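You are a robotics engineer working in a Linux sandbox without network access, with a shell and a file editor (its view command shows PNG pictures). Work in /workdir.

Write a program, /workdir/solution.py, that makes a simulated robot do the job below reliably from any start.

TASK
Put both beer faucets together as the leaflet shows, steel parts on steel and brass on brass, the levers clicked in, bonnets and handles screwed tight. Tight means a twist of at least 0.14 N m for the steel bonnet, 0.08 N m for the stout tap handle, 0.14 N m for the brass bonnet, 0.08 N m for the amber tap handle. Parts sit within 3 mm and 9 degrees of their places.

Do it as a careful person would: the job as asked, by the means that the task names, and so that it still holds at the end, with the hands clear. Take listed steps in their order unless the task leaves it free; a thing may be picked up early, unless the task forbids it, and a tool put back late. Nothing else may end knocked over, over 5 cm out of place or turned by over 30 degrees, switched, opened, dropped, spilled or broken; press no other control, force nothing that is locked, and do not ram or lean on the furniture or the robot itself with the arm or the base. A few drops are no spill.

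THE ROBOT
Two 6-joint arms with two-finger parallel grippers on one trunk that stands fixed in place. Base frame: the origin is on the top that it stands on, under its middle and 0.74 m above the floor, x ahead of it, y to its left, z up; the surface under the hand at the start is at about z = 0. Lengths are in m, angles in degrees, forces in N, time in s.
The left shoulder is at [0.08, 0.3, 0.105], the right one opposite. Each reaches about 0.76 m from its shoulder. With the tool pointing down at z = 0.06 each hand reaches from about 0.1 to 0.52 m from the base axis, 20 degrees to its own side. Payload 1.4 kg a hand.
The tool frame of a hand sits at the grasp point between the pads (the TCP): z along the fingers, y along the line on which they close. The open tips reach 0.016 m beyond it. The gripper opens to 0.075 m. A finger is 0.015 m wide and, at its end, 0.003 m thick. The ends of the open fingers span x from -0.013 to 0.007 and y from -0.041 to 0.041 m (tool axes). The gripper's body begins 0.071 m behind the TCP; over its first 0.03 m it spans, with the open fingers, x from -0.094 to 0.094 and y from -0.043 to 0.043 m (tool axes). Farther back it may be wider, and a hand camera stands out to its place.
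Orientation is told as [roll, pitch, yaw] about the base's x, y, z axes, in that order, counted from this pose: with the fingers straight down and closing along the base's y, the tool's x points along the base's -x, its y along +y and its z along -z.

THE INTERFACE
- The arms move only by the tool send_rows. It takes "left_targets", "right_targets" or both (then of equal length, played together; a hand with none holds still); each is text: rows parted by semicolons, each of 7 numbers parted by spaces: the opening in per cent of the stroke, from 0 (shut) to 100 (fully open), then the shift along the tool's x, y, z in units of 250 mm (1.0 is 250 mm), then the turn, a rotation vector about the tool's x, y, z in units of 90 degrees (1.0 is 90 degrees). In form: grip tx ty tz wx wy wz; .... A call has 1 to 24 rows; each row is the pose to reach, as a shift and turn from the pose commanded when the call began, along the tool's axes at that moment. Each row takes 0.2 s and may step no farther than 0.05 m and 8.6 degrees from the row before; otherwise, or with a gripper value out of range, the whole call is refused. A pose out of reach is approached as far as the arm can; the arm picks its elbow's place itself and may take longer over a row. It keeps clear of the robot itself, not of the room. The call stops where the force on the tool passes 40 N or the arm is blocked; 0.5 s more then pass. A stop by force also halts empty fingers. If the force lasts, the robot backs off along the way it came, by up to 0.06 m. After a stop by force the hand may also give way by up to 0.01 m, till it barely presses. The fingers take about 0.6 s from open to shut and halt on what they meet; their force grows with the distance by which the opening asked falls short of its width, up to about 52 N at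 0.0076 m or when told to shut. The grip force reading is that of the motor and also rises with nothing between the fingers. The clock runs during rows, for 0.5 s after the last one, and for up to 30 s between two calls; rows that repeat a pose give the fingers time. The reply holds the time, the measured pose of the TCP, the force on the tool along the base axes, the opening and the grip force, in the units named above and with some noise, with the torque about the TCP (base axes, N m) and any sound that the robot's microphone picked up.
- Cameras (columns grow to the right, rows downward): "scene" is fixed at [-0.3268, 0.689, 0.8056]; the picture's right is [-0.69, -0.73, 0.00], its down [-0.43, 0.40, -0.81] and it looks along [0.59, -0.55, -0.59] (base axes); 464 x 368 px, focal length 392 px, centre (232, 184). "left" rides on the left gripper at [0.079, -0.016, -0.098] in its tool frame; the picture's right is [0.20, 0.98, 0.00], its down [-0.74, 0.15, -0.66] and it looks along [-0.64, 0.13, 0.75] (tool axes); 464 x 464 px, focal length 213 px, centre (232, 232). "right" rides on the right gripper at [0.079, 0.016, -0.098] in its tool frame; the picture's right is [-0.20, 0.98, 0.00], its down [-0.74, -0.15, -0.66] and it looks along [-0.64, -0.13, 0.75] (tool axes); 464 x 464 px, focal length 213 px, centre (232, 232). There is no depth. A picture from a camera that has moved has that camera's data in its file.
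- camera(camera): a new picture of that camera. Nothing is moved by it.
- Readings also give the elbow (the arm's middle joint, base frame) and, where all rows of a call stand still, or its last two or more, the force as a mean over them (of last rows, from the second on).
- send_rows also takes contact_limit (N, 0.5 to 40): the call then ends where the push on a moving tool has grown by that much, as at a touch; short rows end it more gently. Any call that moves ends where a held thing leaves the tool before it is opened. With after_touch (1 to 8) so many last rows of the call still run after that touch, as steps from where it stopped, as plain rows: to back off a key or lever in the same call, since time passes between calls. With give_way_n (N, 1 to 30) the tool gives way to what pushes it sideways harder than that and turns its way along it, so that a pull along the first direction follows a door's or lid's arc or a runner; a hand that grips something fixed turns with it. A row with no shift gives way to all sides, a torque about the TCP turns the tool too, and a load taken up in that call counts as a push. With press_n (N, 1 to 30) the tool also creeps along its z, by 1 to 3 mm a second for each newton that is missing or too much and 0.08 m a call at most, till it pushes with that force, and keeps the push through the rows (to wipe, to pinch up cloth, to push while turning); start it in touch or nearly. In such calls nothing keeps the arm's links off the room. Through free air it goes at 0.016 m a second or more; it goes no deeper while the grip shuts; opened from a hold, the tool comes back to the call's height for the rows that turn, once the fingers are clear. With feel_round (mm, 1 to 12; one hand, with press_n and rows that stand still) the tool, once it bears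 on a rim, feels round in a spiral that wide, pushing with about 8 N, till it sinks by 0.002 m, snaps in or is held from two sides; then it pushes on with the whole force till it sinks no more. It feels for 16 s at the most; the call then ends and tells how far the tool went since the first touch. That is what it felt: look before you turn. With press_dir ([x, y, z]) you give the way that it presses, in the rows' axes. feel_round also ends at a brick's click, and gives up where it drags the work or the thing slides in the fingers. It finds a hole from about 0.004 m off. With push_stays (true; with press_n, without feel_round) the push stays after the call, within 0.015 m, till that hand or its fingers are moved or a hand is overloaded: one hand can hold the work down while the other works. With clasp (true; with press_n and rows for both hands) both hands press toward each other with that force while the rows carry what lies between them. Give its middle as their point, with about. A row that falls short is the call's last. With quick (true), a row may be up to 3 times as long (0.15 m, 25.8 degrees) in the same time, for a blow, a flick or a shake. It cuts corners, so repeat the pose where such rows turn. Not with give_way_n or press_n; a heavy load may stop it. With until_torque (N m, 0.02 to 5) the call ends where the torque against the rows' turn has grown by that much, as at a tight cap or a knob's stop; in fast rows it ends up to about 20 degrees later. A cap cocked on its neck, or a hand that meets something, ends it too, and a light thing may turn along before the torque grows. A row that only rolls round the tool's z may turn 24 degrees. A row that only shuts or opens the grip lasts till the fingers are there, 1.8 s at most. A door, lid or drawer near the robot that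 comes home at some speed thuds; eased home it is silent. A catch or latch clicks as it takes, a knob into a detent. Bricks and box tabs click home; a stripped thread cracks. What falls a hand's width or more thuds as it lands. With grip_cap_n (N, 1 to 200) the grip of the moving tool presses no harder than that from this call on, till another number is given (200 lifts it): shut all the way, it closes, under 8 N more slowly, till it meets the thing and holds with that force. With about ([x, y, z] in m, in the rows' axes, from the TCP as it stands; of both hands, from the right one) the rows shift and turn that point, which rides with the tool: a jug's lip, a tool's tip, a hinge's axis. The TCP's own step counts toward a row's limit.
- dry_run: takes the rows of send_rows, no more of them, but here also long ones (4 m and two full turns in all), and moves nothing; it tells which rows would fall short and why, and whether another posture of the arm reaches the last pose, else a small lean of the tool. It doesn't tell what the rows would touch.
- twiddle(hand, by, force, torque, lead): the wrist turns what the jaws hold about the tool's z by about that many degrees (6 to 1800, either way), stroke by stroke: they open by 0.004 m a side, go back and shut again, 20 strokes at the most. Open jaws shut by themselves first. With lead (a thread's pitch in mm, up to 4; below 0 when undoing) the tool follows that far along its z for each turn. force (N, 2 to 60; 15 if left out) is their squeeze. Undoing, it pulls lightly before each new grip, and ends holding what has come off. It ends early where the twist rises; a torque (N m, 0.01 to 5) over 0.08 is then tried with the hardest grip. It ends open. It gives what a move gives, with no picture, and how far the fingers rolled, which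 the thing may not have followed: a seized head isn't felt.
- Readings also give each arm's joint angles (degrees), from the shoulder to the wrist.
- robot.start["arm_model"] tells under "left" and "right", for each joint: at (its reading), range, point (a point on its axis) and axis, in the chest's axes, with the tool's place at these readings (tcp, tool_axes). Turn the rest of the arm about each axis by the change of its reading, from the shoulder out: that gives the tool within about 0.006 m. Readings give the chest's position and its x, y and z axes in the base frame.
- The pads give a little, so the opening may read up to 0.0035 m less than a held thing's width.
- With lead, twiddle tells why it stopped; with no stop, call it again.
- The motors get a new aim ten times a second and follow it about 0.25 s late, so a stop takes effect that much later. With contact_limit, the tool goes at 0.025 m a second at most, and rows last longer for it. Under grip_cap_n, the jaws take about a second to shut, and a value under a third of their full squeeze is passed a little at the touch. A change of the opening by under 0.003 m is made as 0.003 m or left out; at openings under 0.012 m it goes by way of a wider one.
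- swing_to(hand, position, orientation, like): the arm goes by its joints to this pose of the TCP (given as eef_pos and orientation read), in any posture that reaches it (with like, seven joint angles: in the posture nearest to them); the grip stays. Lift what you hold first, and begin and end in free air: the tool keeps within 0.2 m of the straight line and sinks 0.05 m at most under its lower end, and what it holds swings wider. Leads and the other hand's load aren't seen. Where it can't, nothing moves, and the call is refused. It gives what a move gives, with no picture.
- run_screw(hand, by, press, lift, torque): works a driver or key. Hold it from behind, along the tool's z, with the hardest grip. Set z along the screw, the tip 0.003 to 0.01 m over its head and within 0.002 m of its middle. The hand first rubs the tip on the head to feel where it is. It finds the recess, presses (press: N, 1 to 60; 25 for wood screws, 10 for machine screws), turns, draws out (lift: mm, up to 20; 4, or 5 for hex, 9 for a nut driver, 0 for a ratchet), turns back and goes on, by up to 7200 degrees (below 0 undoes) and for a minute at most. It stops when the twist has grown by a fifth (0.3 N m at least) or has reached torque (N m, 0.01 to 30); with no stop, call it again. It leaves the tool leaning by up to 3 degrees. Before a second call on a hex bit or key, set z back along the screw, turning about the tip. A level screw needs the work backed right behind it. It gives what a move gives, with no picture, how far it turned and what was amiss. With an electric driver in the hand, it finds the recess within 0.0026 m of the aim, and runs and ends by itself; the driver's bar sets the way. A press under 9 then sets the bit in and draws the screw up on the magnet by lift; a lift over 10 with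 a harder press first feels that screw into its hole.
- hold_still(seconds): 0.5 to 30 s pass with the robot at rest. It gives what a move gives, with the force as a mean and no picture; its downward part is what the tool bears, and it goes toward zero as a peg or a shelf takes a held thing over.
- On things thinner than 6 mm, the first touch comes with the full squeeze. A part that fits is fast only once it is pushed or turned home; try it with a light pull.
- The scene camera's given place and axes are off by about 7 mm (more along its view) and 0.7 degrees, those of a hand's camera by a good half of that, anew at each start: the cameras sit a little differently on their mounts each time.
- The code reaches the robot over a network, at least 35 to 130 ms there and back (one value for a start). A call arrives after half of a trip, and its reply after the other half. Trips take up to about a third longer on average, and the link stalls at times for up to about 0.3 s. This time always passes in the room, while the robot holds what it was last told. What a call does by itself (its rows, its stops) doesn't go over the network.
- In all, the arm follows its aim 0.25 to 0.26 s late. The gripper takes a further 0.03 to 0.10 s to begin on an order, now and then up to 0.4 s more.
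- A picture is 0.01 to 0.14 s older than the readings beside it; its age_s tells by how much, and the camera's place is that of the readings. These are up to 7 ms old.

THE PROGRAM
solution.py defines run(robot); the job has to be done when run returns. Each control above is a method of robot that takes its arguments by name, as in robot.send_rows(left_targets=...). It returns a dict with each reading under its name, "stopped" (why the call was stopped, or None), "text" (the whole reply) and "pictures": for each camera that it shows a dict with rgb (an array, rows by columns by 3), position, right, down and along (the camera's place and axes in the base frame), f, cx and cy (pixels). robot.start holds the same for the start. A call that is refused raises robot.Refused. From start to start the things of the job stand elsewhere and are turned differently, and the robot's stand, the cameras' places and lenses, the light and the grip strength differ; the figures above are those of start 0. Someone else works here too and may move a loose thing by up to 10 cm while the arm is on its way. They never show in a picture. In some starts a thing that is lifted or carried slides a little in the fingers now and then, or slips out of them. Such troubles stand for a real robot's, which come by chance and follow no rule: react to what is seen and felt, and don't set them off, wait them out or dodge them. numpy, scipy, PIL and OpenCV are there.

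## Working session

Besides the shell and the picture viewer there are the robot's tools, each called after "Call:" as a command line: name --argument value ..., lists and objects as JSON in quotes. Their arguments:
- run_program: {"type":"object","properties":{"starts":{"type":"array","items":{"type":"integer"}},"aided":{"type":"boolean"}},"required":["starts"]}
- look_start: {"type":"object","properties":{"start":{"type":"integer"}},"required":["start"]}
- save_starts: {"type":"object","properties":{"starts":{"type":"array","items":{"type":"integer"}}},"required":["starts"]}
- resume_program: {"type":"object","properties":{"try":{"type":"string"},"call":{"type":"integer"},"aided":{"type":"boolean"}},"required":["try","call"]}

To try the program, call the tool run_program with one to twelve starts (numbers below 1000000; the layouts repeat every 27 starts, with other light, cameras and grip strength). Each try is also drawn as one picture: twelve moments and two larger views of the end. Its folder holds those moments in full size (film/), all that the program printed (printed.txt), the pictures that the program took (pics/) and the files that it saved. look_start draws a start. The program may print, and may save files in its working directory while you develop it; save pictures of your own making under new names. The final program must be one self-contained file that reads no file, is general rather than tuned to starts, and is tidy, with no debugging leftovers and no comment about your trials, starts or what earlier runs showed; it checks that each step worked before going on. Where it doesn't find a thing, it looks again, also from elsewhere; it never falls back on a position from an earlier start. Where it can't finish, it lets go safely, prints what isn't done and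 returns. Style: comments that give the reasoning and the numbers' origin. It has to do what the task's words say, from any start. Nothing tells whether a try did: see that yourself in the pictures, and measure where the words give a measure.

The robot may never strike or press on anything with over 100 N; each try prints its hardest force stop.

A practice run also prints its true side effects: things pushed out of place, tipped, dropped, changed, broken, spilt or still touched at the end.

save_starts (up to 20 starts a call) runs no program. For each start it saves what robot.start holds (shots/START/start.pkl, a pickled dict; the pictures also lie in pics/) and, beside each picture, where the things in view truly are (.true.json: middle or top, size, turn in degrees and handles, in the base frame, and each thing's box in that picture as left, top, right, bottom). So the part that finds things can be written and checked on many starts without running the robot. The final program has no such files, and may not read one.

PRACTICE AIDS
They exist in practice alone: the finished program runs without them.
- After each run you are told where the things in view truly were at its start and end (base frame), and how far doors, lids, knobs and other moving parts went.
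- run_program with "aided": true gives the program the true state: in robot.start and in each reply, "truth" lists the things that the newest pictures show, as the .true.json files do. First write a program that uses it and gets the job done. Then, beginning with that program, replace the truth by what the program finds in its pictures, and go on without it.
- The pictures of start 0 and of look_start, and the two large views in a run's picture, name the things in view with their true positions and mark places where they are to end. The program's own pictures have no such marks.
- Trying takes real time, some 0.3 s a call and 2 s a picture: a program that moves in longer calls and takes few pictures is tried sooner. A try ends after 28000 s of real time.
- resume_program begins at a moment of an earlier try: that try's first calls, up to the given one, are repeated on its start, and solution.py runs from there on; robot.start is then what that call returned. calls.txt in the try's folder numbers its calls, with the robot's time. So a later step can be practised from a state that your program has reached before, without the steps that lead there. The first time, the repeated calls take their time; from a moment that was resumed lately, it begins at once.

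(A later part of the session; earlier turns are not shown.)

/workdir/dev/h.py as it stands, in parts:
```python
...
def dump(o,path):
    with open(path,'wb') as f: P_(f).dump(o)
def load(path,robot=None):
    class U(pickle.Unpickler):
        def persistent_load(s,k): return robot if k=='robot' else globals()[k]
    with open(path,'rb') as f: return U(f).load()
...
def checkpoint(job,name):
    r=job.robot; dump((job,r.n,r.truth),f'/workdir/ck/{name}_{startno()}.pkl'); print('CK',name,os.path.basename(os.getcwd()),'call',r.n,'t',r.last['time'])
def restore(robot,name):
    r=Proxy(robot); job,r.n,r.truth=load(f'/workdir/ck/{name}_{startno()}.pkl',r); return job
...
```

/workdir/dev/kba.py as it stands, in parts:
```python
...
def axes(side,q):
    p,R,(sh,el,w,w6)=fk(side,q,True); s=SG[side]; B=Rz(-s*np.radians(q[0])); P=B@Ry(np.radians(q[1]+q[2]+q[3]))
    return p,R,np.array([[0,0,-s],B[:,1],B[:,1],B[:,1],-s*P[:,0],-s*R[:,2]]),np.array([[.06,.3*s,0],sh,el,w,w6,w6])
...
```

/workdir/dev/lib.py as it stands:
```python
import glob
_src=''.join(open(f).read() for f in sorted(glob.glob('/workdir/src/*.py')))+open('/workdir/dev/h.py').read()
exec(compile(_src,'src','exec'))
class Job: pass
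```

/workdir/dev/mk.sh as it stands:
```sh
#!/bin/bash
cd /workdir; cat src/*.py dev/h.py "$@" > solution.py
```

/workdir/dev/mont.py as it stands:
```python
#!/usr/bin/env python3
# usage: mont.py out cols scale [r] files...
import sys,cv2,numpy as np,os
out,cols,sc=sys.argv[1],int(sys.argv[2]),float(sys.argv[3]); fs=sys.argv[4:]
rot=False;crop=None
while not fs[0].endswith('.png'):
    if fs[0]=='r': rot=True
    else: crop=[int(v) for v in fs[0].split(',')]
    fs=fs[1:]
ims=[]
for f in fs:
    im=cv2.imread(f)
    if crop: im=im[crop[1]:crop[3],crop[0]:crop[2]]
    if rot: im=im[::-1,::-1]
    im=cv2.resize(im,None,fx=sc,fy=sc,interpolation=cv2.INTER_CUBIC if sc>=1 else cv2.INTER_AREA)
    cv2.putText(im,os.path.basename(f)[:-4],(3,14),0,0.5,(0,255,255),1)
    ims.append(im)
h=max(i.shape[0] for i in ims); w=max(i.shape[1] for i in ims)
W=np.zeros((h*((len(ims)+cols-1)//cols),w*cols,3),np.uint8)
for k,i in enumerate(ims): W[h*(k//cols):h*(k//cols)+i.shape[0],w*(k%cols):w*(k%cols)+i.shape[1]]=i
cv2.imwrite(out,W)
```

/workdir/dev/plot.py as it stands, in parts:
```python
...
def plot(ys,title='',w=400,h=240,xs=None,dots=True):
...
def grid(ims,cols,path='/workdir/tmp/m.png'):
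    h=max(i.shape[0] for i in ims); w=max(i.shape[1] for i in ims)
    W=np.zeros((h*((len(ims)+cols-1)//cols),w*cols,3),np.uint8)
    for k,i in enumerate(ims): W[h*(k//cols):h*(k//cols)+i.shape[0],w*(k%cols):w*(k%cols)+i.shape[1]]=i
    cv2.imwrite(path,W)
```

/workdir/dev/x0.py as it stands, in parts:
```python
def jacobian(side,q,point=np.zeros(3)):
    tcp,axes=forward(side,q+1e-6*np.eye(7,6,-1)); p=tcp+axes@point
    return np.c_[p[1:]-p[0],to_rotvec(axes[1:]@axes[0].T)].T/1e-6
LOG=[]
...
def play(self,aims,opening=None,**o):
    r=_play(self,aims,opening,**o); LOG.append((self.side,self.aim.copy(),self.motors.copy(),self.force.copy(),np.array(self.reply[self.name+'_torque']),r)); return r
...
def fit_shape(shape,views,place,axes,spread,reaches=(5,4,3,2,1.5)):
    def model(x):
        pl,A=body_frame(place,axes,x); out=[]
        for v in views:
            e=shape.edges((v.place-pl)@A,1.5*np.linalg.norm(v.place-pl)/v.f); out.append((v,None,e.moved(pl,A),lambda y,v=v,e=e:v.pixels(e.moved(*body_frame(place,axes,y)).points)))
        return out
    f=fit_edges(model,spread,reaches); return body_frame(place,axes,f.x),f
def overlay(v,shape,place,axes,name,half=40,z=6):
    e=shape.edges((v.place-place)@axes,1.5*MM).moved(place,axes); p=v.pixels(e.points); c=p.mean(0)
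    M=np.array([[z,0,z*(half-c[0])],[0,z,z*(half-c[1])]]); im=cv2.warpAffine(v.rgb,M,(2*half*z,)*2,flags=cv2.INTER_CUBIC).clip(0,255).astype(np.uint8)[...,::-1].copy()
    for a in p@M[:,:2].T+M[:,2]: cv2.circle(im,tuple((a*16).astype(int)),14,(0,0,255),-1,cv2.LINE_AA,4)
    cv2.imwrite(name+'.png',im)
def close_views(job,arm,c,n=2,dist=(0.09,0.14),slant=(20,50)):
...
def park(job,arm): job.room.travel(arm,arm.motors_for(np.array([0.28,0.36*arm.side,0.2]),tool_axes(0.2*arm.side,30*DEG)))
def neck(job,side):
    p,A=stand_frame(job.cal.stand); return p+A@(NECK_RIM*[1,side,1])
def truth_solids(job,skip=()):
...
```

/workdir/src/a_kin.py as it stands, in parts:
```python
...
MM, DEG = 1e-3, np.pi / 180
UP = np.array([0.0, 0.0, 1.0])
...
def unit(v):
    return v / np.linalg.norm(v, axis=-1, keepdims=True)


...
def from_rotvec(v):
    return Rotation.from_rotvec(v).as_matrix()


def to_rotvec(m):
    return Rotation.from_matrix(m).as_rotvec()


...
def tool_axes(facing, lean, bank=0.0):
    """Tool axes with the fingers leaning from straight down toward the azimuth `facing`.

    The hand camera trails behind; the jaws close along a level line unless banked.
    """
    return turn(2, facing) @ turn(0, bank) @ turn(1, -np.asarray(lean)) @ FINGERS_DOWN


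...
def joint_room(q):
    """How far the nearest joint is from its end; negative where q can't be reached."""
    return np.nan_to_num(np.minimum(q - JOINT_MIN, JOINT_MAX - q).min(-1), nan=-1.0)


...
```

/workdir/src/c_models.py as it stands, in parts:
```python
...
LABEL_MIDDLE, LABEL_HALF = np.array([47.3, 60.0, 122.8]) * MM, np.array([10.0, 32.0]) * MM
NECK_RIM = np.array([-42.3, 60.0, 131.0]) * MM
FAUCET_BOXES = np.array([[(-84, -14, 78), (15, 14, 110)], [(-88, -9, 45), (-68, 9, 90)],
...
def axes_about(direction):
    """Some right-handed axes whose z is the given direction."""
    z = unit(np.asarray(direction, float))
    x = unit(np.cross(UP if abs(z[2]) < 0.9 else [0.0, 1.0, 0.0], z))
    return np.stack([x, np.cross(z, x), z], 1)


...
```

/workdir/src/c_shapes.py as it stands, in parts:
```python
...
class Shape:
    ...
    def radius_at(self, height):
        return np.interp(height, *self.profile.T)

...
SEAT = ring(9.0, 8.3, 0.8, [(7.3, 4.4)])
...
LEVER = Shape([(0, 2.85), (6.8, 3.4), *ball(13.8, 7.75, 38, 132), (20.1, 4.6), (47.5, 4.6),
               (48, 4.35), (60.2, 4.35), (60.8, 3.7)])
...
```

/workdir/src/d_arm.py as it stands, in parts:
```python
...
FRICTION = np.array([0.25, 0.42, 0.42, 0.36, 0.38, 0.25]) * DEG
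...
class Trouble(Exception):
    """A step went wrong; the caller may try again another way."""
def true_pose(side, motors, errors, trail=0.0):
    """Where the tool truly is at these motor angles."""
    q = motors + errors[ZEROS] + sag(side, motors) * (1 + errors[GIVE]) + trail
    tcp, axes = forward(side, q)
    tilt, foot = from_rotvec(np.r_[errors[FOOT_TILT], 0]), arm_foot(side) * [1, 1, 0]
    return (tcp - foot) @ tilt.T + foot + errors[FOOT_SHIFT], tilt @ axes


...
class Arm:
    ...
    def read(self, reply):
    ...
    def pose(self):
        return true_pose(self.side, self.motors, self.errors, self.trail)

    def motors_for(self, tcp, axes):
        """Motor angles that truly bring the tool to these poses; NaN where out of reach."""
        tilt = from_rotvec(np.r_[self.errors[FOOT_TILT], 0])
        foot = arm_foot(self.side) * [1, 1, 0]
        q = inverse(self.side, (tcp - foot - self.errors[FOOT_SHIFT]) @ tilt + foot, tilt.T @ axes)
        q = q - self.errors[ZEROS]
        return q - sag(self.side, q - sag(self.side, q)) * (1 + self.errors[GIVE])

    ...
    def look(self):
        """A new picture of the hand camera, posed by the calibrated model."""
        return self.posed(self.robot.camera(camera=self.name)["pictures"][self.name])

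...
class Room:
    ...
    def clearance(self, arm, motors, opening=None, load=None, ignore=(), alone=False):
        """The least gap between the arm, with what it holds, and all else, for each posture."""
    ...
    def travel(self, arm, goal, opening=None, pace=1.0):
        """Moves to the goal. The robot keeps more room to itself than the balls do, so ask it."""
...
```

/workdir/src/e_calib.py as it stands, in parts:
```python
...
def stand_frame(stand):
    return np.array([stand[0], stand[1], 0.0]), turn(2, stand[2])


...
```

View /workdir/tmp/m.png

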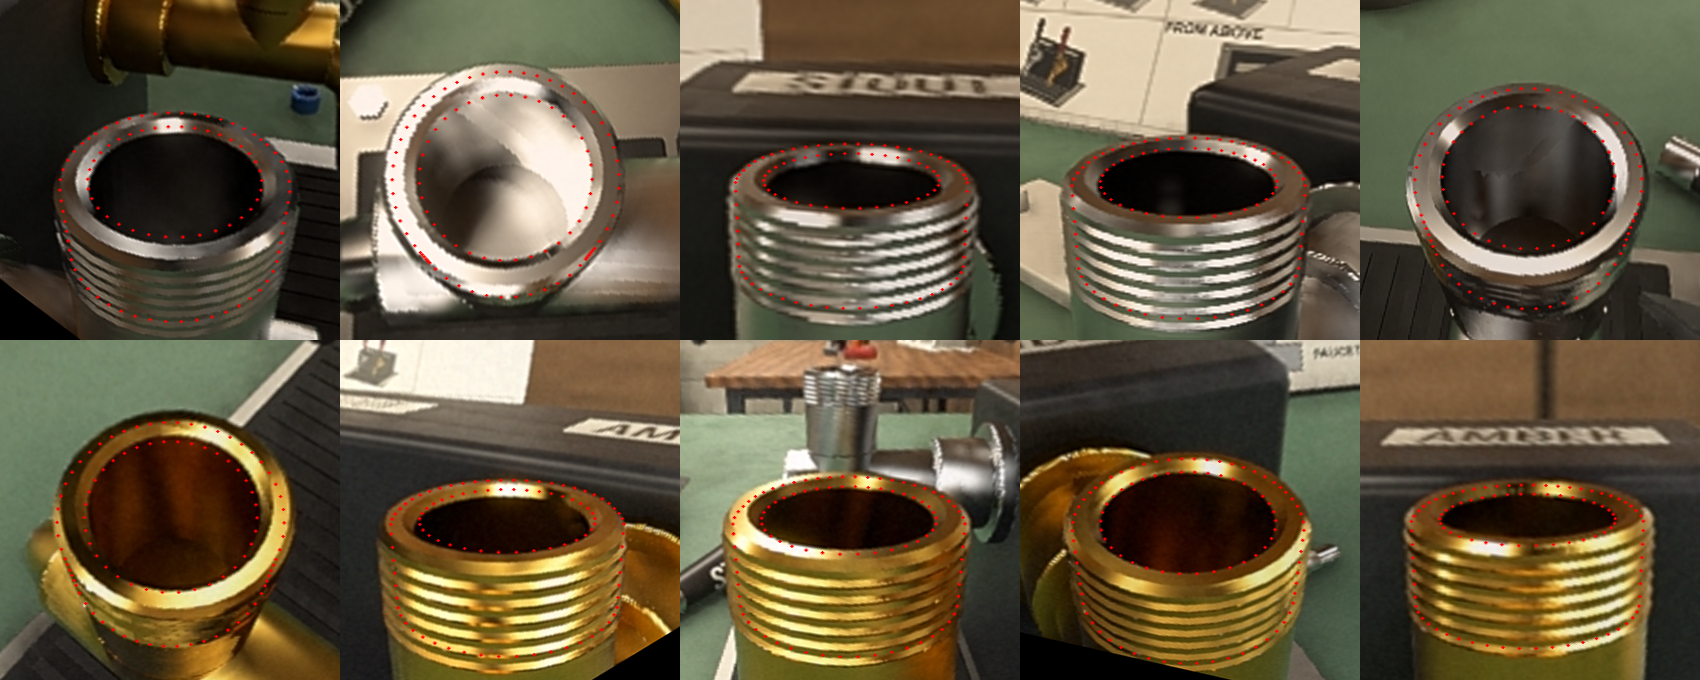

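```bash
cd /workdir; sed -i 's/NECK_RIM = np.array(\[-42.3, 60.0, 131.0\])/NECK_RIM = np.array([-42.5, 60.0, 130.9])/' src/c_models.py
cat > dev/t3.py <<'E'
def run(robot):
    job=restore(robot,'cal'); arm=job.arms[1]; out=[]
    p,A=stand_frame(job.cal.stand)
    for spot,f,lean,bank in[((47,0,122.1),-40,0,0),((47,0,122.1),-40,25,0),((47,0,122.1),-90,25,0),((47,10,122.1),-60,60,0),((-30,230,0),0,0,0),((-30,230,0),-30,-25,0),((-30,230,0),-30,25,0)]:
        P=p+A@np.array(spot)*MM; R=tool_axes(f*DEG,lean*DEG); tip=np.array([5.5 if lean>=0 else -8,0,15])*MM
        at=lambda h: arm.motors_for(P+np.multiply.outer(h,UP)-R@tip,R)
        try: job.room.travel(arm,at(0.015),opening=0.02)
        except Trouble as e: print(e,spot); continue
        n0=len(LOG); rec=[]
        for h in list(np.arange(6,-19,-3))+[-12,-6,0,6,15]:
            s=arm.play([at(h*MM)]*3); t,a=arm.pose(); rec.append(np.r_[h,(t+a@tip-P)/MM,arm.force])
            if s: print(s)
        rec=np.array(rec); print(spot,f,lean,'\n z',rec[:10,3],'\n Fz',rec[:10,6],'\n xy',rec[8,1:3],rec[8,4:6]); out.append(LOG[n0:])
    dump(out,'log.pkl')
E
dev/mk.sh dev/t_cal.py dev/x0.py dev/t3.py
```

```text
(no output)
```

Call:
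resume_program --try "016_start0" --call 85 --aided true

```text
start 0: the program ran to its end; ended at 228 s after 81 calls; force stops 0; side effects: none; picture: runs/018_start0/film.png
truly, at the start (base frame, m): bearing cup middle [0.45, 0.145, 0.006], turned -171.0 degrees; lever seat middle [0.326, -0.376, 0.005], turned -149.0 degrees; steel lever middle [0.339, -0.099, 0.009], turned -74.0 degrees; steel bonnet middle [0.179, -0.209, 0.009], turned 149.0 degrees; stout tap handle middle [0.168, 0.202, 0.012], turned -19.0 degrees; brass lever middle [0.295, 0.218, 0.007], turned -65.0 degrees; brass bonnet middle [0.394, 0.18, 0.009], turned -73.0 degrees; amber tap handle middle [0.402, -0.305, 0.011], turned -30.0 degrees; drying board middle [0.36, 0.305, 0.014], turned -90.0 degrees; drying board middle [0.338, -0.228, 0.014], turned -76.0 degrees; faucet parts card middle [0.581, -0.264, 0.142], turned -99.0 degrees; leaflet middle [0.597, 0.41, 0.133], turned -77.0 degrees
truly, at the end (base frame, m): bearing cup middle [0.45, 0.145, 0.006], turned -171.0 degrees; lever seat middle [0.326, -0.376, 0.005], turned -149.0 degrees; steel bonnet middle [0.179, -0.209, 0.009], turned 149.0 degrees; stout tap handle middle [0.168, 0.202, 0.012], turned -19.0 degrees; brass bonnet middle [0.394, 0.18, 0.009], turned -73.0 degrees; amber tap handle middle [0.402, -0.305, 0.011], turned -30.0 degrees; drying board middle [0.36, 0.305, 0.014], turned -90.0 degrees; drying board middle [0.338, -0.228, 0.014], turned -76.0 degrees; faucet parts card middle [0.581, -0.264, 0.142], turned -99.0 degrees; leaflet middle [0.597, 0.41, 0.133], turned -77.0 degrees
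no free way for the arm (47, 0, 122.1)
(47, 0, 122.1) -40 25 
 z [ 8.91  6.29  4.32  0.66  0.7   0.21  0.13 -0.01 -0.07  0.03] 
 Fz [1.2 1.2 1.6 2.5 4.9 7.2 7.9 8.5 9.1 3.9] 
 xy [ 0.48 -0.65] [-0.1  0.5]
(47, 0, 122.1) -90 25 
 z [8.7  5.   1.8  0.63 0.56 0.37 0.34 0.28 0.05 0.25] 
 Fz [ 2.5  1.3  0.6  3.8  6.7  7.9  7.5  9.7 10.   3.5] 
 xy [ 1.53 -0.15] [1.4 0.4]
(47, 10, 122.1) -60 60 
 z [ 9.22  7.31  3.59  0.81  0.16 -0.18 -0.53 -0.41 -0.81 -0.63] 
 Fz [1.6 1.7 1.3 2.1 2.2 2.6 5.3 5.8 6.2 0.7] 
 xy [ 5.68 -3.55] [-0.4  3. ]
(-30, 230, 0) 0 0 
 z [ 8.49  5.31  2.54  0.46  0.33  0.23  0.13  0.04 -0.06  0.13] 
 Fz [ 0.5  0.5  1.3  4.2  5.5  9.  12.1 15.4 17.1 11.9] 
 xy [ 2.11 -0.51] [2.4 0.3]
(-30, 230, 0) -30 -25 
 z [ 9.4   6.16  3.01  0.71  0.56  0.46  0.36  0.25 -0.13  0.26] 
 Fz [ 2.   0.8  1.7  2.6  4.1  6.1  8.2 10.4 12.8  8.7] 
 xy [1.2  0.39] [ 2.5 -1.9]
DRY left hand would fall short: row 7 (row 7: the arm would meet the robot's body; short by 0.003 m and 8.0 degrees; no clear posture reaches the last pose from here; it does with the tool turned by [-12.0, 6.0, -6.0] degrees about the base axes) 7  26.666667 -0.014968 -0.004417 0.022988 0.030177 -0.562295 0.007462'}
the arm would meet the robot there (-30, 230, 0)
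```

```bash
cd /workdir; cat > dev/kp.py <<'E'
exec(open('/workdir/dev/lib.py').read()); exec(open('dev/x0.py').read())
from dev.plot import *
LL=load('runs/018_start0/log.pkl'); ims=[]
for j in range(6):
    xs=[];ys=[]
    for L in LL:
        T=np.array([jacobian(s,m).T@np.r_[f,t] for s,a,m,f,t,r in L]); E=np.array([m-a for s,a,m,f,t,r in L]); xs.append(E[:,j]/DEG); ys.append(T[:,j])
    print(j,[np.polyfit(x*DEG,y,1).round(1) for x,y in zip(xs,ys)]); ims.append(plot(ys,'J%d'%(j+1),xs=xs))
grid(ims,3)
E
python3 dev/kp.py
```

```text
0 [array([-60.1,   0. ]), array([-49.4,  -0.3]), array([13.7, -0.1]), array([-23.8,  -0.1]), array([42.7, -0.2])]
1 [array([79.7, -0.2]), array([63.7, -0.6]), array([98.9, -0.3]), array([87.8,  0.1]), array([58.4,  0.1])]
2 [array([100. ,   0.5]), array([106.8,   0.7]), array([85.4,  0.5]), array([79.4,  0.1]), array([58.8,  0.1])]
3 [array([-40.7,   0.5]), array([-51.7,   0.5]), array([-11.5,  -0.1]), array([6.7, 0. ]), array([17.5,  0.1])]
4 [array([50.1,  0.1]), array([19.8, -0.1]), array([ 2.4, -0. ]), array([50.2,  0.1]), array([160.6,  -0.7])]
5 [array([-7., -0.]), array([-27.5,   0.2]), array([-4.4, -0. ]), array([-20.2,   0.1]), array([-13.1,   0.1])]
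```

View /workdir/tmp/m.png

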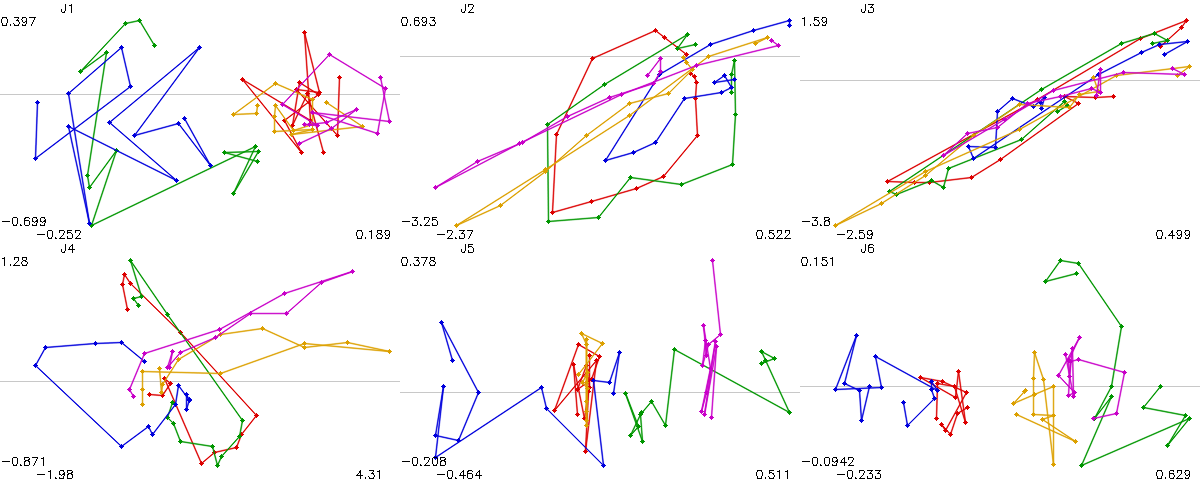

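```bash
cd /workdir; cat > dev/x1.py <<'E'
STIFF=np.array([80,80,80,10,10,10.])
SIGNS=np.array([0.7,1,-1,1,-1,0.7])
SMALL=0.55*DEG*np.array([1,-1,.9,-.8,.7,-.6,.4,0])[:,None]*SIGNS
def line(arm,tcp,axes,step=4*MM,opening=None,ff=True,**o):
    t0,a0=true_pose(arm.side,arm.motors,arm.errors); rv=to_rotvec(axes@a0.T)
    n=int(max(np.linalg.norm(tcp-t0)/step,np.linalg.norm(rv)/(step/MM*0.6*DEG)))+1; s=np.arange(1,n+1)[:,None]/n
    path=arm.motors_for(t0+s*(tcp-t0),from_rotvec(s*rv)@a0)
    if joint_room(path).min()<0: raise Trouble('line out of reach')
    sg=np.sign(path[-1]-arm.motors)*(abs(path[-1]-arm.motors)>0.12*DEG)
    return arm.play(path+ff*sg*FRICTION,opening,**o)
def settle(arm,tcp,axes,tol=0.6*MM,tries=4):
    g=arm.motors_for(tcp,axes); bias=np.zeros(6)
    for k in range(tries):
        e=arm.pose()[0]-tcp
        if np.linalg.norm(e)<tol: break
        if k: bias-=0.6*(arm.motors-g)
        arm.play(g+bias+SMALL*(-1)**k)
    return (arm.pose()[0]-tcp)/MM,k
def push_aim(arm,q,force,point):
    return q+jacobian(arm.side,q,point)[:3].T@force/STIFF
def grip(arm,opening,cap=None):
    o={} if cap is None else dict(grip_cap_n=cap)
    arm.play([arm.aim]*2,opening,**o); return arm.width/MM,arm.reply[arm.name+'_grip_force']
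def held_pose(arm):
    t,a=arm.pose(); return t+a@arm.hold[0],a@arm.hold[1]
def sound(arm):
    return {k:v for k,v in arm.reply.items() if not k.startswith(('left_','right_','chest')) and k not in('text','time','pictures','truth','stopped') and 'allow' not in k}
def tr(job,name,near):
    L=[t for t in job.robot.seen if t['name']==name and np.linalg.norm(np.array(t['centre'])[:2]-near[:2])<0.03]
    return [(t['centre'],t['tilt'],t['yaw']) for t in L]
def choose(job,arm,tcp_of,leans,opening,ignore=(),load=None,banks=(0,)):
    F,L=[g.ravel() for g in np.meshgrid(np.arange(-180,180,7.5)*DEG,np.array(leans)*DEG)]
    A=tool_axes(F,L); T=tcp_of(A); m=arm.motors_for(T,A); m2=arm.motors_for(T+0.02*UP,A)
    c=np.minimum(job.room.clearance(arm,m,opening,load,ignore),job.room.clearance(arm,m2,opening,load,ignore))
    score=np.minimum(joint_room(m),joint_room(m2)).clip(-1,0.3)+20*c.clip(-1,0.003)-0.15*abs(m[:,4]-np.pi/2)-0.05*abs(m[:,5]); score=np.nan_to_num(score,nan=-99)
    k=np.argmax(score); return A[k],T[k],F[k],c[k]
def pick_ring(job,arm,key,shape,guess,lean,height,cap=25):
    V=close_views(job,arm,guess+shape.length/2*UP)
    (pl,_),f=fit_shape(shape,V,guess*[1,1,0],np.eye(3),[5*MM,5*MM,0.5*MM,1e-4,1e-4],(10,7,5,3,2,1.5)); print('ring',pl/MM,'share %.2f'%f.share)
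    for k,v in enumerate(V): overlay(v,shape,pl,np.eye(3),f'{key}_see{k}')
    pad=np.array([0.5,0,15.6])*MM; op=2*shape.radius+14*MM
    A,T,F,c=choose(job,arm,lambda A:pl+height*UP-A@pad,[lean],op,(key,)); print('pick facing',F/DEG,c/MM)
    job.room.solids.pop(key); job.room.travel(arm,arm.motors_for(T+0.03*UP,A),op)
    line(arm,T+0.006*UP,A); settle(arm,T+0.006*UP,A,1*MM); line(arm,T,A,2*MM); print('settle',settle(arm,T,A))
    t,a=arm.pose(); print('grip',grip(arm,0,cap),(arm.pose()[0]-t)/MM); t,a=arm.pose()
    foot=a.T@(pl-t); foot[1]=0; up=unit(a.T@UP*[1,0,1]); arm.hold=foot,axes_about(up); arm.lean=np.arctan2(-up[0],-up[2])/DEG
    line(arm,T+0.03*UP,A); v=arm.look(); overlay(v,shape,*held_pose(arm),f'{key}_held'); print('width',arm.width/MM,'hold',foot/MM,arm.lean)
def place_axes(job,arm,target,ignore=()):
    return choose(job,arm,lambda A:target-A@arm.hold[0],[arm.lean],arm.width+8*MM,ignore)
E
cat > dev/t3.py <<'E'
def run(robot):
    job=restore(robot,'cal'); truth_solids(job); arm=job.arms[-1]
    pick_ring(job,arm,'lever seat0',SEAT,np.array([0.3285,-0.377,0]),15,3.8*MM)
    N=neck(job,-1); A,T,F,c=place_axes(job,arm,N); print('place',F/DEG,c/MM)
    job.room.travel(arm,arm.motors_for(T+0.025*UP,A)); line(arm,T+0.004*UP,A); print(settle(arm,T+0.004*UP,A,0.5*MM))
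    overlay(arm.look(),SEAT,*held_pose(arm),'hover'); checkpoint(job,'hover')
    line(arm,T-0.002*UP,A,1.5*MM); print('in',(held_pose(arm)[0]-N)/MM,arm.force)
    g=arm.motors_for(T-0.003*UP,A)
    for F in(2,4):
        arm.play(push_aim(arm,g,-F*UP,arm.hold[0])+SMALL); print(F,(held_pose(arm)[0]-N)/MM,arm.force)
    overlay(arm.look(),SEAT,*held_pose(arm),'in')
    arm.play([arm.motors]*2); print(grip(arm,0.026),sound(arm)); line(arm,T+0.03*UP,A); v=arm.look(); overlay(v,SEAT,N-0.02*UP,np.eye(3),'after'); print(tr(job,'lever seat',N))
    V=close_views(job,arm,N,1,(0.06,0.12),(0,15)); overlay(V[0],SEAT,N-0.02*UP,np.eye(3),'top');print(tr(job,'lever seat',N)); checkpoint(job,'seat')
E
dev/mk.sh dev/t_cal.py dev/x0.py dev/x1.py dev/t3.py
```

```text
(no output)
```

Call:
resume_program --try "016_start0" --call 85 --aided true

```text
start 0: the program ran to its end; ended at 165 s after 33 calls; force stops 0; side effects: none; picture: runs/019_start0/film.png
truly, at the start (base frame, m): bearing cup middle [0.45, 0.145, 0.006], turned -171.0 degrees; lever seat middle [0.326, -0.376, 0.005], turned -149.0 degrees; steel lever middle [0.339, -0.099, 0.009], turned -74.0 degrees; steel bonnet middle [0.179, -0.209, 0.009], turned 149.0 degrees; stout tap handle middle [0.168, 0.202, 0.012], turned -19.0 degrees; brass lever middle [0.295, 0.218, 0.007], turned -65.0 degrees; brass bonnet middle [0.394, 0.18, 0.009], turned -73.0 degrees; amber tap handle middle [0.402, -0.305, 0.011], turned -30.0 degrees; drying board middle [0.36, 0.305, 0.014], turned -90.0 degrees; drying board middle [0.338, -0.228, 0.014], turned -76.0 degrees; faucet parts card middle [0.581, -0.264, 0.142], turned -99.0 degrees; leaflet middle [0.597, 0.41, 0.133], turned -77.0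 degrees
truly, at the end (base frame, m): lever seat middle [0.099, -0.003, 0.005], turned -157.0 degrees; bearing cup middle [0.45, 0.145, 0.006], turned -171.0 degrees; lever seat middle [0.235, -0.01, 0.11], turned -82.0 degrees; steel bonnet middle [0.179, -0.209, 0.009], turned 149.0 degrees; stout tap handle middle [0.168, 0.202, 0.012], turned -19.0 degrees; brass lever middle [0.295, 0.218, 0.007], turned -65.0 degrees; brass bonnet middle [0.394, 0.18, 0.009], turned -73.0 degrees; drying board middle [0.36, 0.305, 0.014], turned -90.0 degrees; leaflet middle [0.597, 0.41, 0.133], turned -77.0 degrees
ring [ 328.93 -376.89    0.25] share 0.98
pick facing -14.999999999999998 3.592987591594241
settle (array([ 0.82, -0.99,  0.3 ]), 3)
grip (15.299999999999999, 21.3) [-0.13  0.04 -0.09]
width 15.299999999999999 hold [ 2.46  0.   19.22] 15.115566358611227
place 52.5 3.64276497659645
(array([-0.28, -0.16,  0.11]), 0)
CK hover 019_start0 call 107 t 150.1
in [-0.07  0.09 -2.01] [2.9 4.2 3. ]
2 [-0.15 -0.18 -2.3 ] [1.9 2.1 4.3]
4 [-0.16 -0.12 -2.51] [1.  3.3 6.6]
(26.3, 0.1) {}
[([0.235, -0.01, 0.11], 0, -82.0)]
[([0.235, -0.01, 0.11], 0, -82.0)]
CK seat 019_start0 call 118 t 165.3
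```

```bash
cd /workdir; R=runs/019_start0; python3 dev/mont.py tmp/m.png 4 0.8 "$R/lever seat0_see0.png" "$R/lever seat0_see1.png" "$R/lever seat0_held.png" $R/hover.png $R/in.png $R/after.png $R/top.png
```

```text
(no output)
```

View /workdir/tmp/m.png

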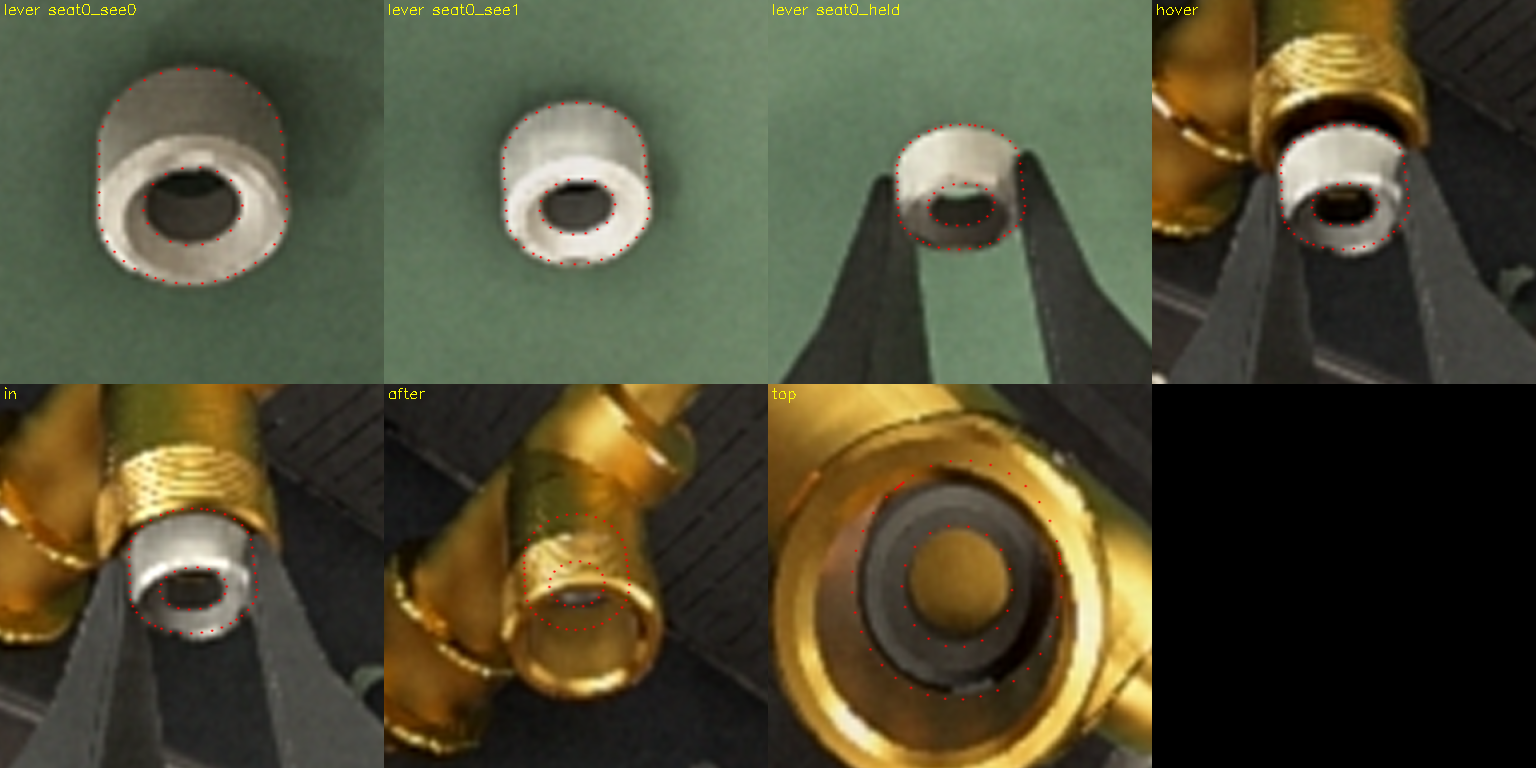

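```bash
cd /workdir; cat >> dev/x1.py <<'E'
PADS=np.array([(5.6,0,15.6),(-8,0,15.6)])*MM
def pick_rod(job,arm,key,shape,centre,axis,leans,h,depth,cap=40):
    V=close_views(job,arm,centre,2,(0.10+shape.length/3,0.14+shape.length/3),(10,40))
    (pl,B),f=fit_shape(shape,V,centre-axis*shape.length/2,axes_about(axis),[4*MM]*3+[4*DEG]*2,(7,5,3,2,1.5)); print('rod',pl/MM,B[:,2],'share %.2f'%f.share)
    for k,v in enumerate(V): overlay(v,shape,pl,B,f'{key}_see{k}',80,3)
    ax=B[:,2]; down=unit(-UP+ax*ax[2]); B=np.stack([down,np.cross(ax,down),ax],1); op=2*shape.radius_at(h)+16*MM; best=None
    for lean in leans:
        A=B@tool_axes(0,lean*DEG); pad=PADS[np.argmax(PADS@A.T@down)]; T=pl+h*ax+depth*down-A@pad
        m=arm.motors_for(T+np.array([[0],[0.03]])*UP,A); c=job.room.clearance(arm,m,op,ignore=(key,)).min(); print(lean,joint_room(m).min()/DEG,c/MM)
        if best is None and c>-0.5*MM and joint_room(m).min()>3*DEG: best=A,T
    A,T=best
    job.room.travel(arm,arm.motors_for(T+0.03*UP,A),op); job.room.solids.pop(key)
    line(arm,T+0.006*UP,A); settle(arm,T+0.006*UP,A,1*MM); line(arm,T,A,2*MM); print('settle',settle(arm,T,A,0.8*MM))
    t,a=arm.pose(); print('grip',grip(arm,0,cap),(arm.pose()[0]-t)/MM); t,a=arm.pose()
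    foot=a.T@(pl-t); foot[1]=0; up=unit(a.T@ax*[1,0,1]); arm.hold=foot,axes_about(up); arm.lean=np.arctan2(-up[0],-up[2])/DEG
    arm.load=np.array([[*(foot+up*z),shape.radius_at(z)] for z in np.linspace(0.003,shape.length-0.004,8)])
    line(arm,T+0.04*UP,A); v=arm.look(); overlay(v,shape,*held_pose(arm),f'{key}_held',120,2); print('width',arm.width/MM,'hold',foot/MM,arm.lean)
E
cat > dev/t3.py <<'E'
def run(robot):
    job=restore(robot,'seat'); park(job,job.arms[-1]); arm=job.arms[1]
    pick_rod(job,arm,'brass lever0',LEVER,np.array([0.2985,0.2175,0.006]),unit(np.array([.48,-.88,-.08])),[62,66,70,80,90],42*MM,3.8*MM)
    N=neck(job,-1); A,T,F,c=place_axes(job,arm,N+0.002*UP); T=T-0.002*UP; print('place',F/DEG,c/MM)
    job.room.travel(arm,arm.motors_for(T+0.025*UP,A)); line(arm,T+0.004*UP,A); print(settle(arm,T+0.004*UP,A,0.5*MM))
    overlay(arm.look(),LEVER,*held_pose(arm),'hover',80,3); checkpoint(job,'hover')
    line(arm,T-0.022*UP,A,2*MM); print('in',(held_pose(arm)[0]-N)/MM,arm.force,sound(arm))
    g=arm.motors_for(T-0.025*UP,A); last=0
    for F in(1,3,6,9,12,16,20):
        s=arm.play([push_aim(arm,g,-f*UP,arm.hold[0]) for f in np.linspace(last,F,4)]); last=F; p,a=held_pose(arm); print(F,s,(p-N)/MM,a[:,2],arm.force,sound(arm))
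        if F in(1,20): overlay(arm.look(),LEVER,*held_pose(arm),'in%d'%F,80,3); print(tr(job,'brass lever',N))
    arm.play([push_aim(arm,g,-f*UP,arm.hold[0]) for f in np.linspace(last,0,8)])
    arm.play([arm.motors]*2); print(grip(arm,0.026),sound(arm)); arm.load=arm.load[:0]; line(arm,T-0.025*UP-0.04*A[:,2],A); v=arm.look(); overlay(v,LEVER,N-0.0254*UP,np.eye(3),'after',80,3); print(tr(job,'brass lever',N))
    checkpoint(job,'lever')
E
dev/mk.sh dev/t_cal.py dev/x0.py dev/x1.py dev/t3.py
```

```text
(no output)
```

Call:
resume_program --try "019_start0" --call 118 --aided true

```text
start 0: the program crashed; ended at 176 s after 8 calls; force stops 0; side effects: none; picture: runs/020_start0/film.png
truly, at the start (base frame, m): bearing cup middle [0.45, 0.145, 0.006], turned -171.0 degrees; lever seat middle [0.326, -0.376, 0.005], turned -149.0 degrees; steel lever middle [0.339, -0.099, 0.009], turned -74.0 degrees; steel bonnet middle [0.179, -0.209, 0.009], turned 149.0 degrees; stout tap handle middle [0.168, 0.202, 0.012], turned -19.0 degrees; brass lever middle [0.295, 0.218, 0.007], turned -65.0 degrees; brass bonnet middle [0.394, 0.18, 0.009], turned -73.0 degrees; amber tap handle middle [0.402, -0.305, 0.011], turned -30.0 degrees; drying board middle [0.36, 0.305, 0.014], turned -90.0 degrees; drying board middle [0.338, -0.228, 0.014], turned -76.0 degrees; faucet parts card middle [0.581, -0.264, 0.142], turned -99.0 degrees; leaflet middle [0.597, 0.41, 0.133], turned -77.0 degrees
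truly, at the end (base frame, m): bearing cup middle [0.45, 0.145, 0.006], turned -171.0 degrees; steel bonnet middle [0.179, -0.209, 0.009], turned 149.0 degrees; stout tap handle middle [0.168, 0.202, 0.012], turned -19.0 degrees; brass lever middle [0.295, 0.218, 0.007], turned -65.0 degrees; brass bonnet middle [0.394, 0.18, 0.009], turned -73.0 degrees; amber tap handle middle [0.402, -0.305, 0.011], turned -30.0 degrees; drying board middle [0.36, 0.305, 0.014], turned -90.0 degrees; drying board middle [0.338, -0.228, 0.014], turned -76.0 degrees; leaflet middle [0.597, 0.41, 0.133], turned -77.0 degrees; faucet parts card middle [0.581, -0.264, 0.142], turned -99.0 degrees
rod [283.52 243.69   6.17] [ 0.51 -0.86 -0.05] share 0.66
62 2.099190203701029 -50.17685117255699
66 5.584294117120291 -52.106878501216926
70 9.038451649921457 -54.30860837708461
80 17.50771382423116 -47.941387272128125
90 25.688515726969648 -42.36309714455876
Traceback (most recent call last):
  File "solution.py", line 1230, in run
    pick_rod(job,arm,'brass lever0',LEVER,np.array([0.2985,0.2175,0.006]),unit(np.array([.48,-.88,-.08])),[62,66,70,80,90],42*MM,3.8*MM)
    ~~~~~~~~^^^^^^^^^^^^^^^^^^^^^^^^^^^^^^^^^^^^^^^^^^^^^^^^^^^^^^^^^^^^^^^^^^^^^^^^^^^^^^^^^^^^^^^^^^^^^^^^^^^^^^^^^^^^^^^^^^^^^^^^^^^^
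  File "solution.py", line 1221, in pick_rod
    A,T=best
    ^^^
TypeError: cannot unpack non-iterable NoneType object
```

```bash
cd /workdir; cat >> dev/x1.py <<'E'
def put_seat(job,arm,side):
    N=neck(job,side); A,T,F,c=place_axes(job,arm,N); print('place',F/DEG,c/MM)
    job.room.travel(arm,arm.motors_for(T+0.025*UP,A)); line(arm,T+0.004*UP,A); print(settle(arm,T+0.004*UP,A,0.5*MM))
    line(arm,T-0.002*UP,A,1.5*MM); g=arm.motors_for(T-0.003*UP,A)
    arm.play(push_aim(arm,g,-2*UP,arm.hold[0])+SMALL); print('seat in',(held_pose(arm)[0]-N)/MM,arm.force)
    arm.play([arm.motors]*2); grip(arm,0.026); line(arm,T+0.03*UP,A); arm.look(); print(tr(job,'lever seat',N))
E
python3 - <<'E'
s=open('/workdir/dev/t3.py').read()
s=s.replace("job=restore(robot,'seat'); park(job,job.arms[-1]); arm=job.arms[1]","job=restore(robot,'cal'); truth_solids(job); arm=job.arms[1]\n    pick_ring(job,arm,'lever seat0',SEAT,np.array([0.422,0.173,0]),22,4.2*MM); put_seat(job,arm,-1); checkpoint(job,'seat')")
s=s.replace("np.array([0.2985,0.2175,0.006]),unit(np.array([.48,-.88,-.08]))","np.array([0.2135,0.135,0.006]),unit(np.array([1,0,-.08]))")
open('/workdir/dev/t3.py','w').write(s)
E
dev/mk.sh dev/t_cal.py dev/x0.py dev/x1.py dev/t3.py
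```

```text
(no output)
```

Call:
resume_program --try "016_start1" --call 80 --aided true

```text
start 1: the program crashed; ended at 220 s after 65 calls; force stops 0; side effects: faucet lever1 is still touched; picture: runs/021_start1/film.png
truly, at the start (base frame, m): lever seat middle [0.424, 0.169, 0.005], turned 100.0 degrees; steel collar middle [0.44, 0.054, 0.007], turned 103.0 degrees; lever seat middle [0.482, -0.186, 0.005], turned 127.0 degrees; bearing cup middle [0.5, -0.296, 0.006], turned 45.0 degrees; steel bonnet middle [0.133, -0.151, 0.009], turned 83.0 degrees; stout tap handle middle [0.147, 0.002, 0.013], turned 138.0 degrees; brass lever middle [0.217, 0.132, 0.007], turned 0.0 degrees; brass bonnet middle [0.28, 0.133, 0.009], turned 102.0 degrees; amber tap handle middle [0.332, -0.225, 0.011], turned -107.0 degrees; drying board middle [0.36, -0.305, 0.014], turned -90.0 degrees; drying board middle [0.36, 0.205, 0.014], turned -90.0 degrees; leaflet middle [0.597, 0.315, 0.133], turned -78.0 degrees; faucet parts card middle [0.614, -0.28, 0.142], turned -89.0 degrees
truly, at the end (base frame, m): lever seat middle [0.482, -0.186, 0.005], turned 127.0 degrees; bearing cup middle [0.5, -0.296, 0.006], turned 45.0 degrees; steel bonnet middle [0.133, -0.151, 0.009], turned 83.0 degrees; stout tap handle middle [0.147, 0.002, 0.013], turned 138.0 degrees; brass lever middle [0.235, -0.111, 0.145], turned 114.0 degrees; amber tap handle middle [0.332, -0.225, 0.011], turned -107.0 degrees; drying board middle [0.36, -0.305, 0.014], turned -90.0 degrees; faucet parts card middle [0.614, -0.28, 0.142], turned -89.0 degrees; drying board middle [0.36, 0.205, 0.014], turned -90.0 degrees

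90 27.85120329580779 3.1626403544046355
settle (array([-0.13,  0.67,  0.03]), 1)
grip (7.7, 37.9) [0.19 0.15 0.01]
width 7.7 hold [34.07  0.   19.22] 79.9801743337105
place -67.5 1.3563179224171489
(array([-0.15,  0.14, -1.08]), 3)
CK hover 021_start1 call 137 t 208.5
in [  0.91   0.17 -15.43] [-1.4  3.9  3.9] {'head pan, tilt': [-4.7, 59.1]}
1 None [  0.77  -0.36 -16.69] [-0.01  0.02  1.  ] [-0.9  4.3  3.3] {'head pan, tilt': [-4.7, 59.1]}
[([0.235, -0.11, 0.146], 0, 114.0)]
3 None [  0.7   -0.14 -18.33] [-0.01  0.01  1.  ] [-1.9  2.7  6.3] {'head pan, tilt': [-4.7, 59.1]}
6 None [  0.32   0.47 -20.  ] [-0.01  0.01  1.  ] [-1.7  2.9  7.6] {'head pan, tilt': [-4.7, 59.1]}
9 None [ -0.75   1.04 -23.23] [-0. -0.  1.] [-1.6  2.6 10.8] {'head pan, tilt': [-4.7, 59.1]}
12 stopped in row 4 (left hand): the arm was blocked; the commanded pose is now the measured one [  0.47  -1.42 -17.55] [-0.01  0.02  1.  ] [0.  0.9 0.4] {'head pan, tilt': [-4.7, 59.1], 'stops so far': 1, 'stopped in row 4 (left hand)': 'the arm was blocked; the commanded pose is now the measured one'}
Traceback (most recent call last):
  File "solution.py", line 690, in play
    reply = self.robot.send_rows(**self.rows(batch), **options)
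  File "solution.py", line 1058, in call
    s.n+=1; rep=f(**k); s.note(rep)
                ~^^^^^
Refused: row 1 steps farther than a row can; nothing moved

The above exception was the direct cause of the following exception:

Traceback (most recent call last):
  File "solution.py", line 1244, in run
    s=arm.play([push_aim(arm,g,-f*UP,arm.hold[0]) for f in np.linspace(last,F,4)]); last=F; p,a=held_pose(arm); print(F,s,(p-N)/MM,a[:,2],arm.force,sound(arm))
  File "solution.py", line 1123, in play
    r=_play(self,aims,opening,**o); LOG.append((self.side,self.aim.copy(),self.motors.copy(),self.force.copy(),np.array(self.reply[self.name+'_torque']),r)); return r
  File "solution.py", line 692, in play
    raise Trouble(f"a move was refused ({refusal})") from refusal
<run_path>.Trouble: a move was refused (row 1 steps farther than a row can; nothing moved)
```

```bash
cd /workdir; R=runs/021_start1; head -14 $R/printed.txt | cut -c1-150; python3 dev/mont.py tmp/m.png 4 0.8 "$R/brass lever0_see0.png" "$R/brass lever0_held.png" $R/hover.png $R/in1.png; tail -8 $R/calls.txt; grep -rn "head" runs/*_start1/printed.txt | head -0
```

```text
ring [421.65 173.31  -0.91] share 0.98
pick facing -22.5 2.2965823454165495
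settle (array([ 0.03, -0.8 ,  0.22]), 3)
grip (15.5, 23.2) [ 0.08 -0.16  0.13]
width 15.5 hold [ 2.65  0.   19.64] 22.04934427295963
place -67.5 3.7042822836639324
(array([ 0.46, -0.42,  2.1 ]), 3)
seat in [ 0.21  0.36 -2.5 ] [ 0.5 -3.1  3.6]
[]
CK seat 021_start1 call 113 t 166.3
rod [182.82 135.39  10.44] [ 1.    0.02 -0.08] share 0.76
62 8.177553073793671 -14.304932750225111
66 11.145669944656614 -9.109473377681937
70 14.075257207176625 -1.874174335734431
137 208.6 s camera
138 211.9 s send_rows
139 213.3 s send_rows
140 213.5 s camera
141 214.9 s send_rows
142 216.4 s send_rows
143 217.8 s send_rows
144 219.8 s send_rows
```

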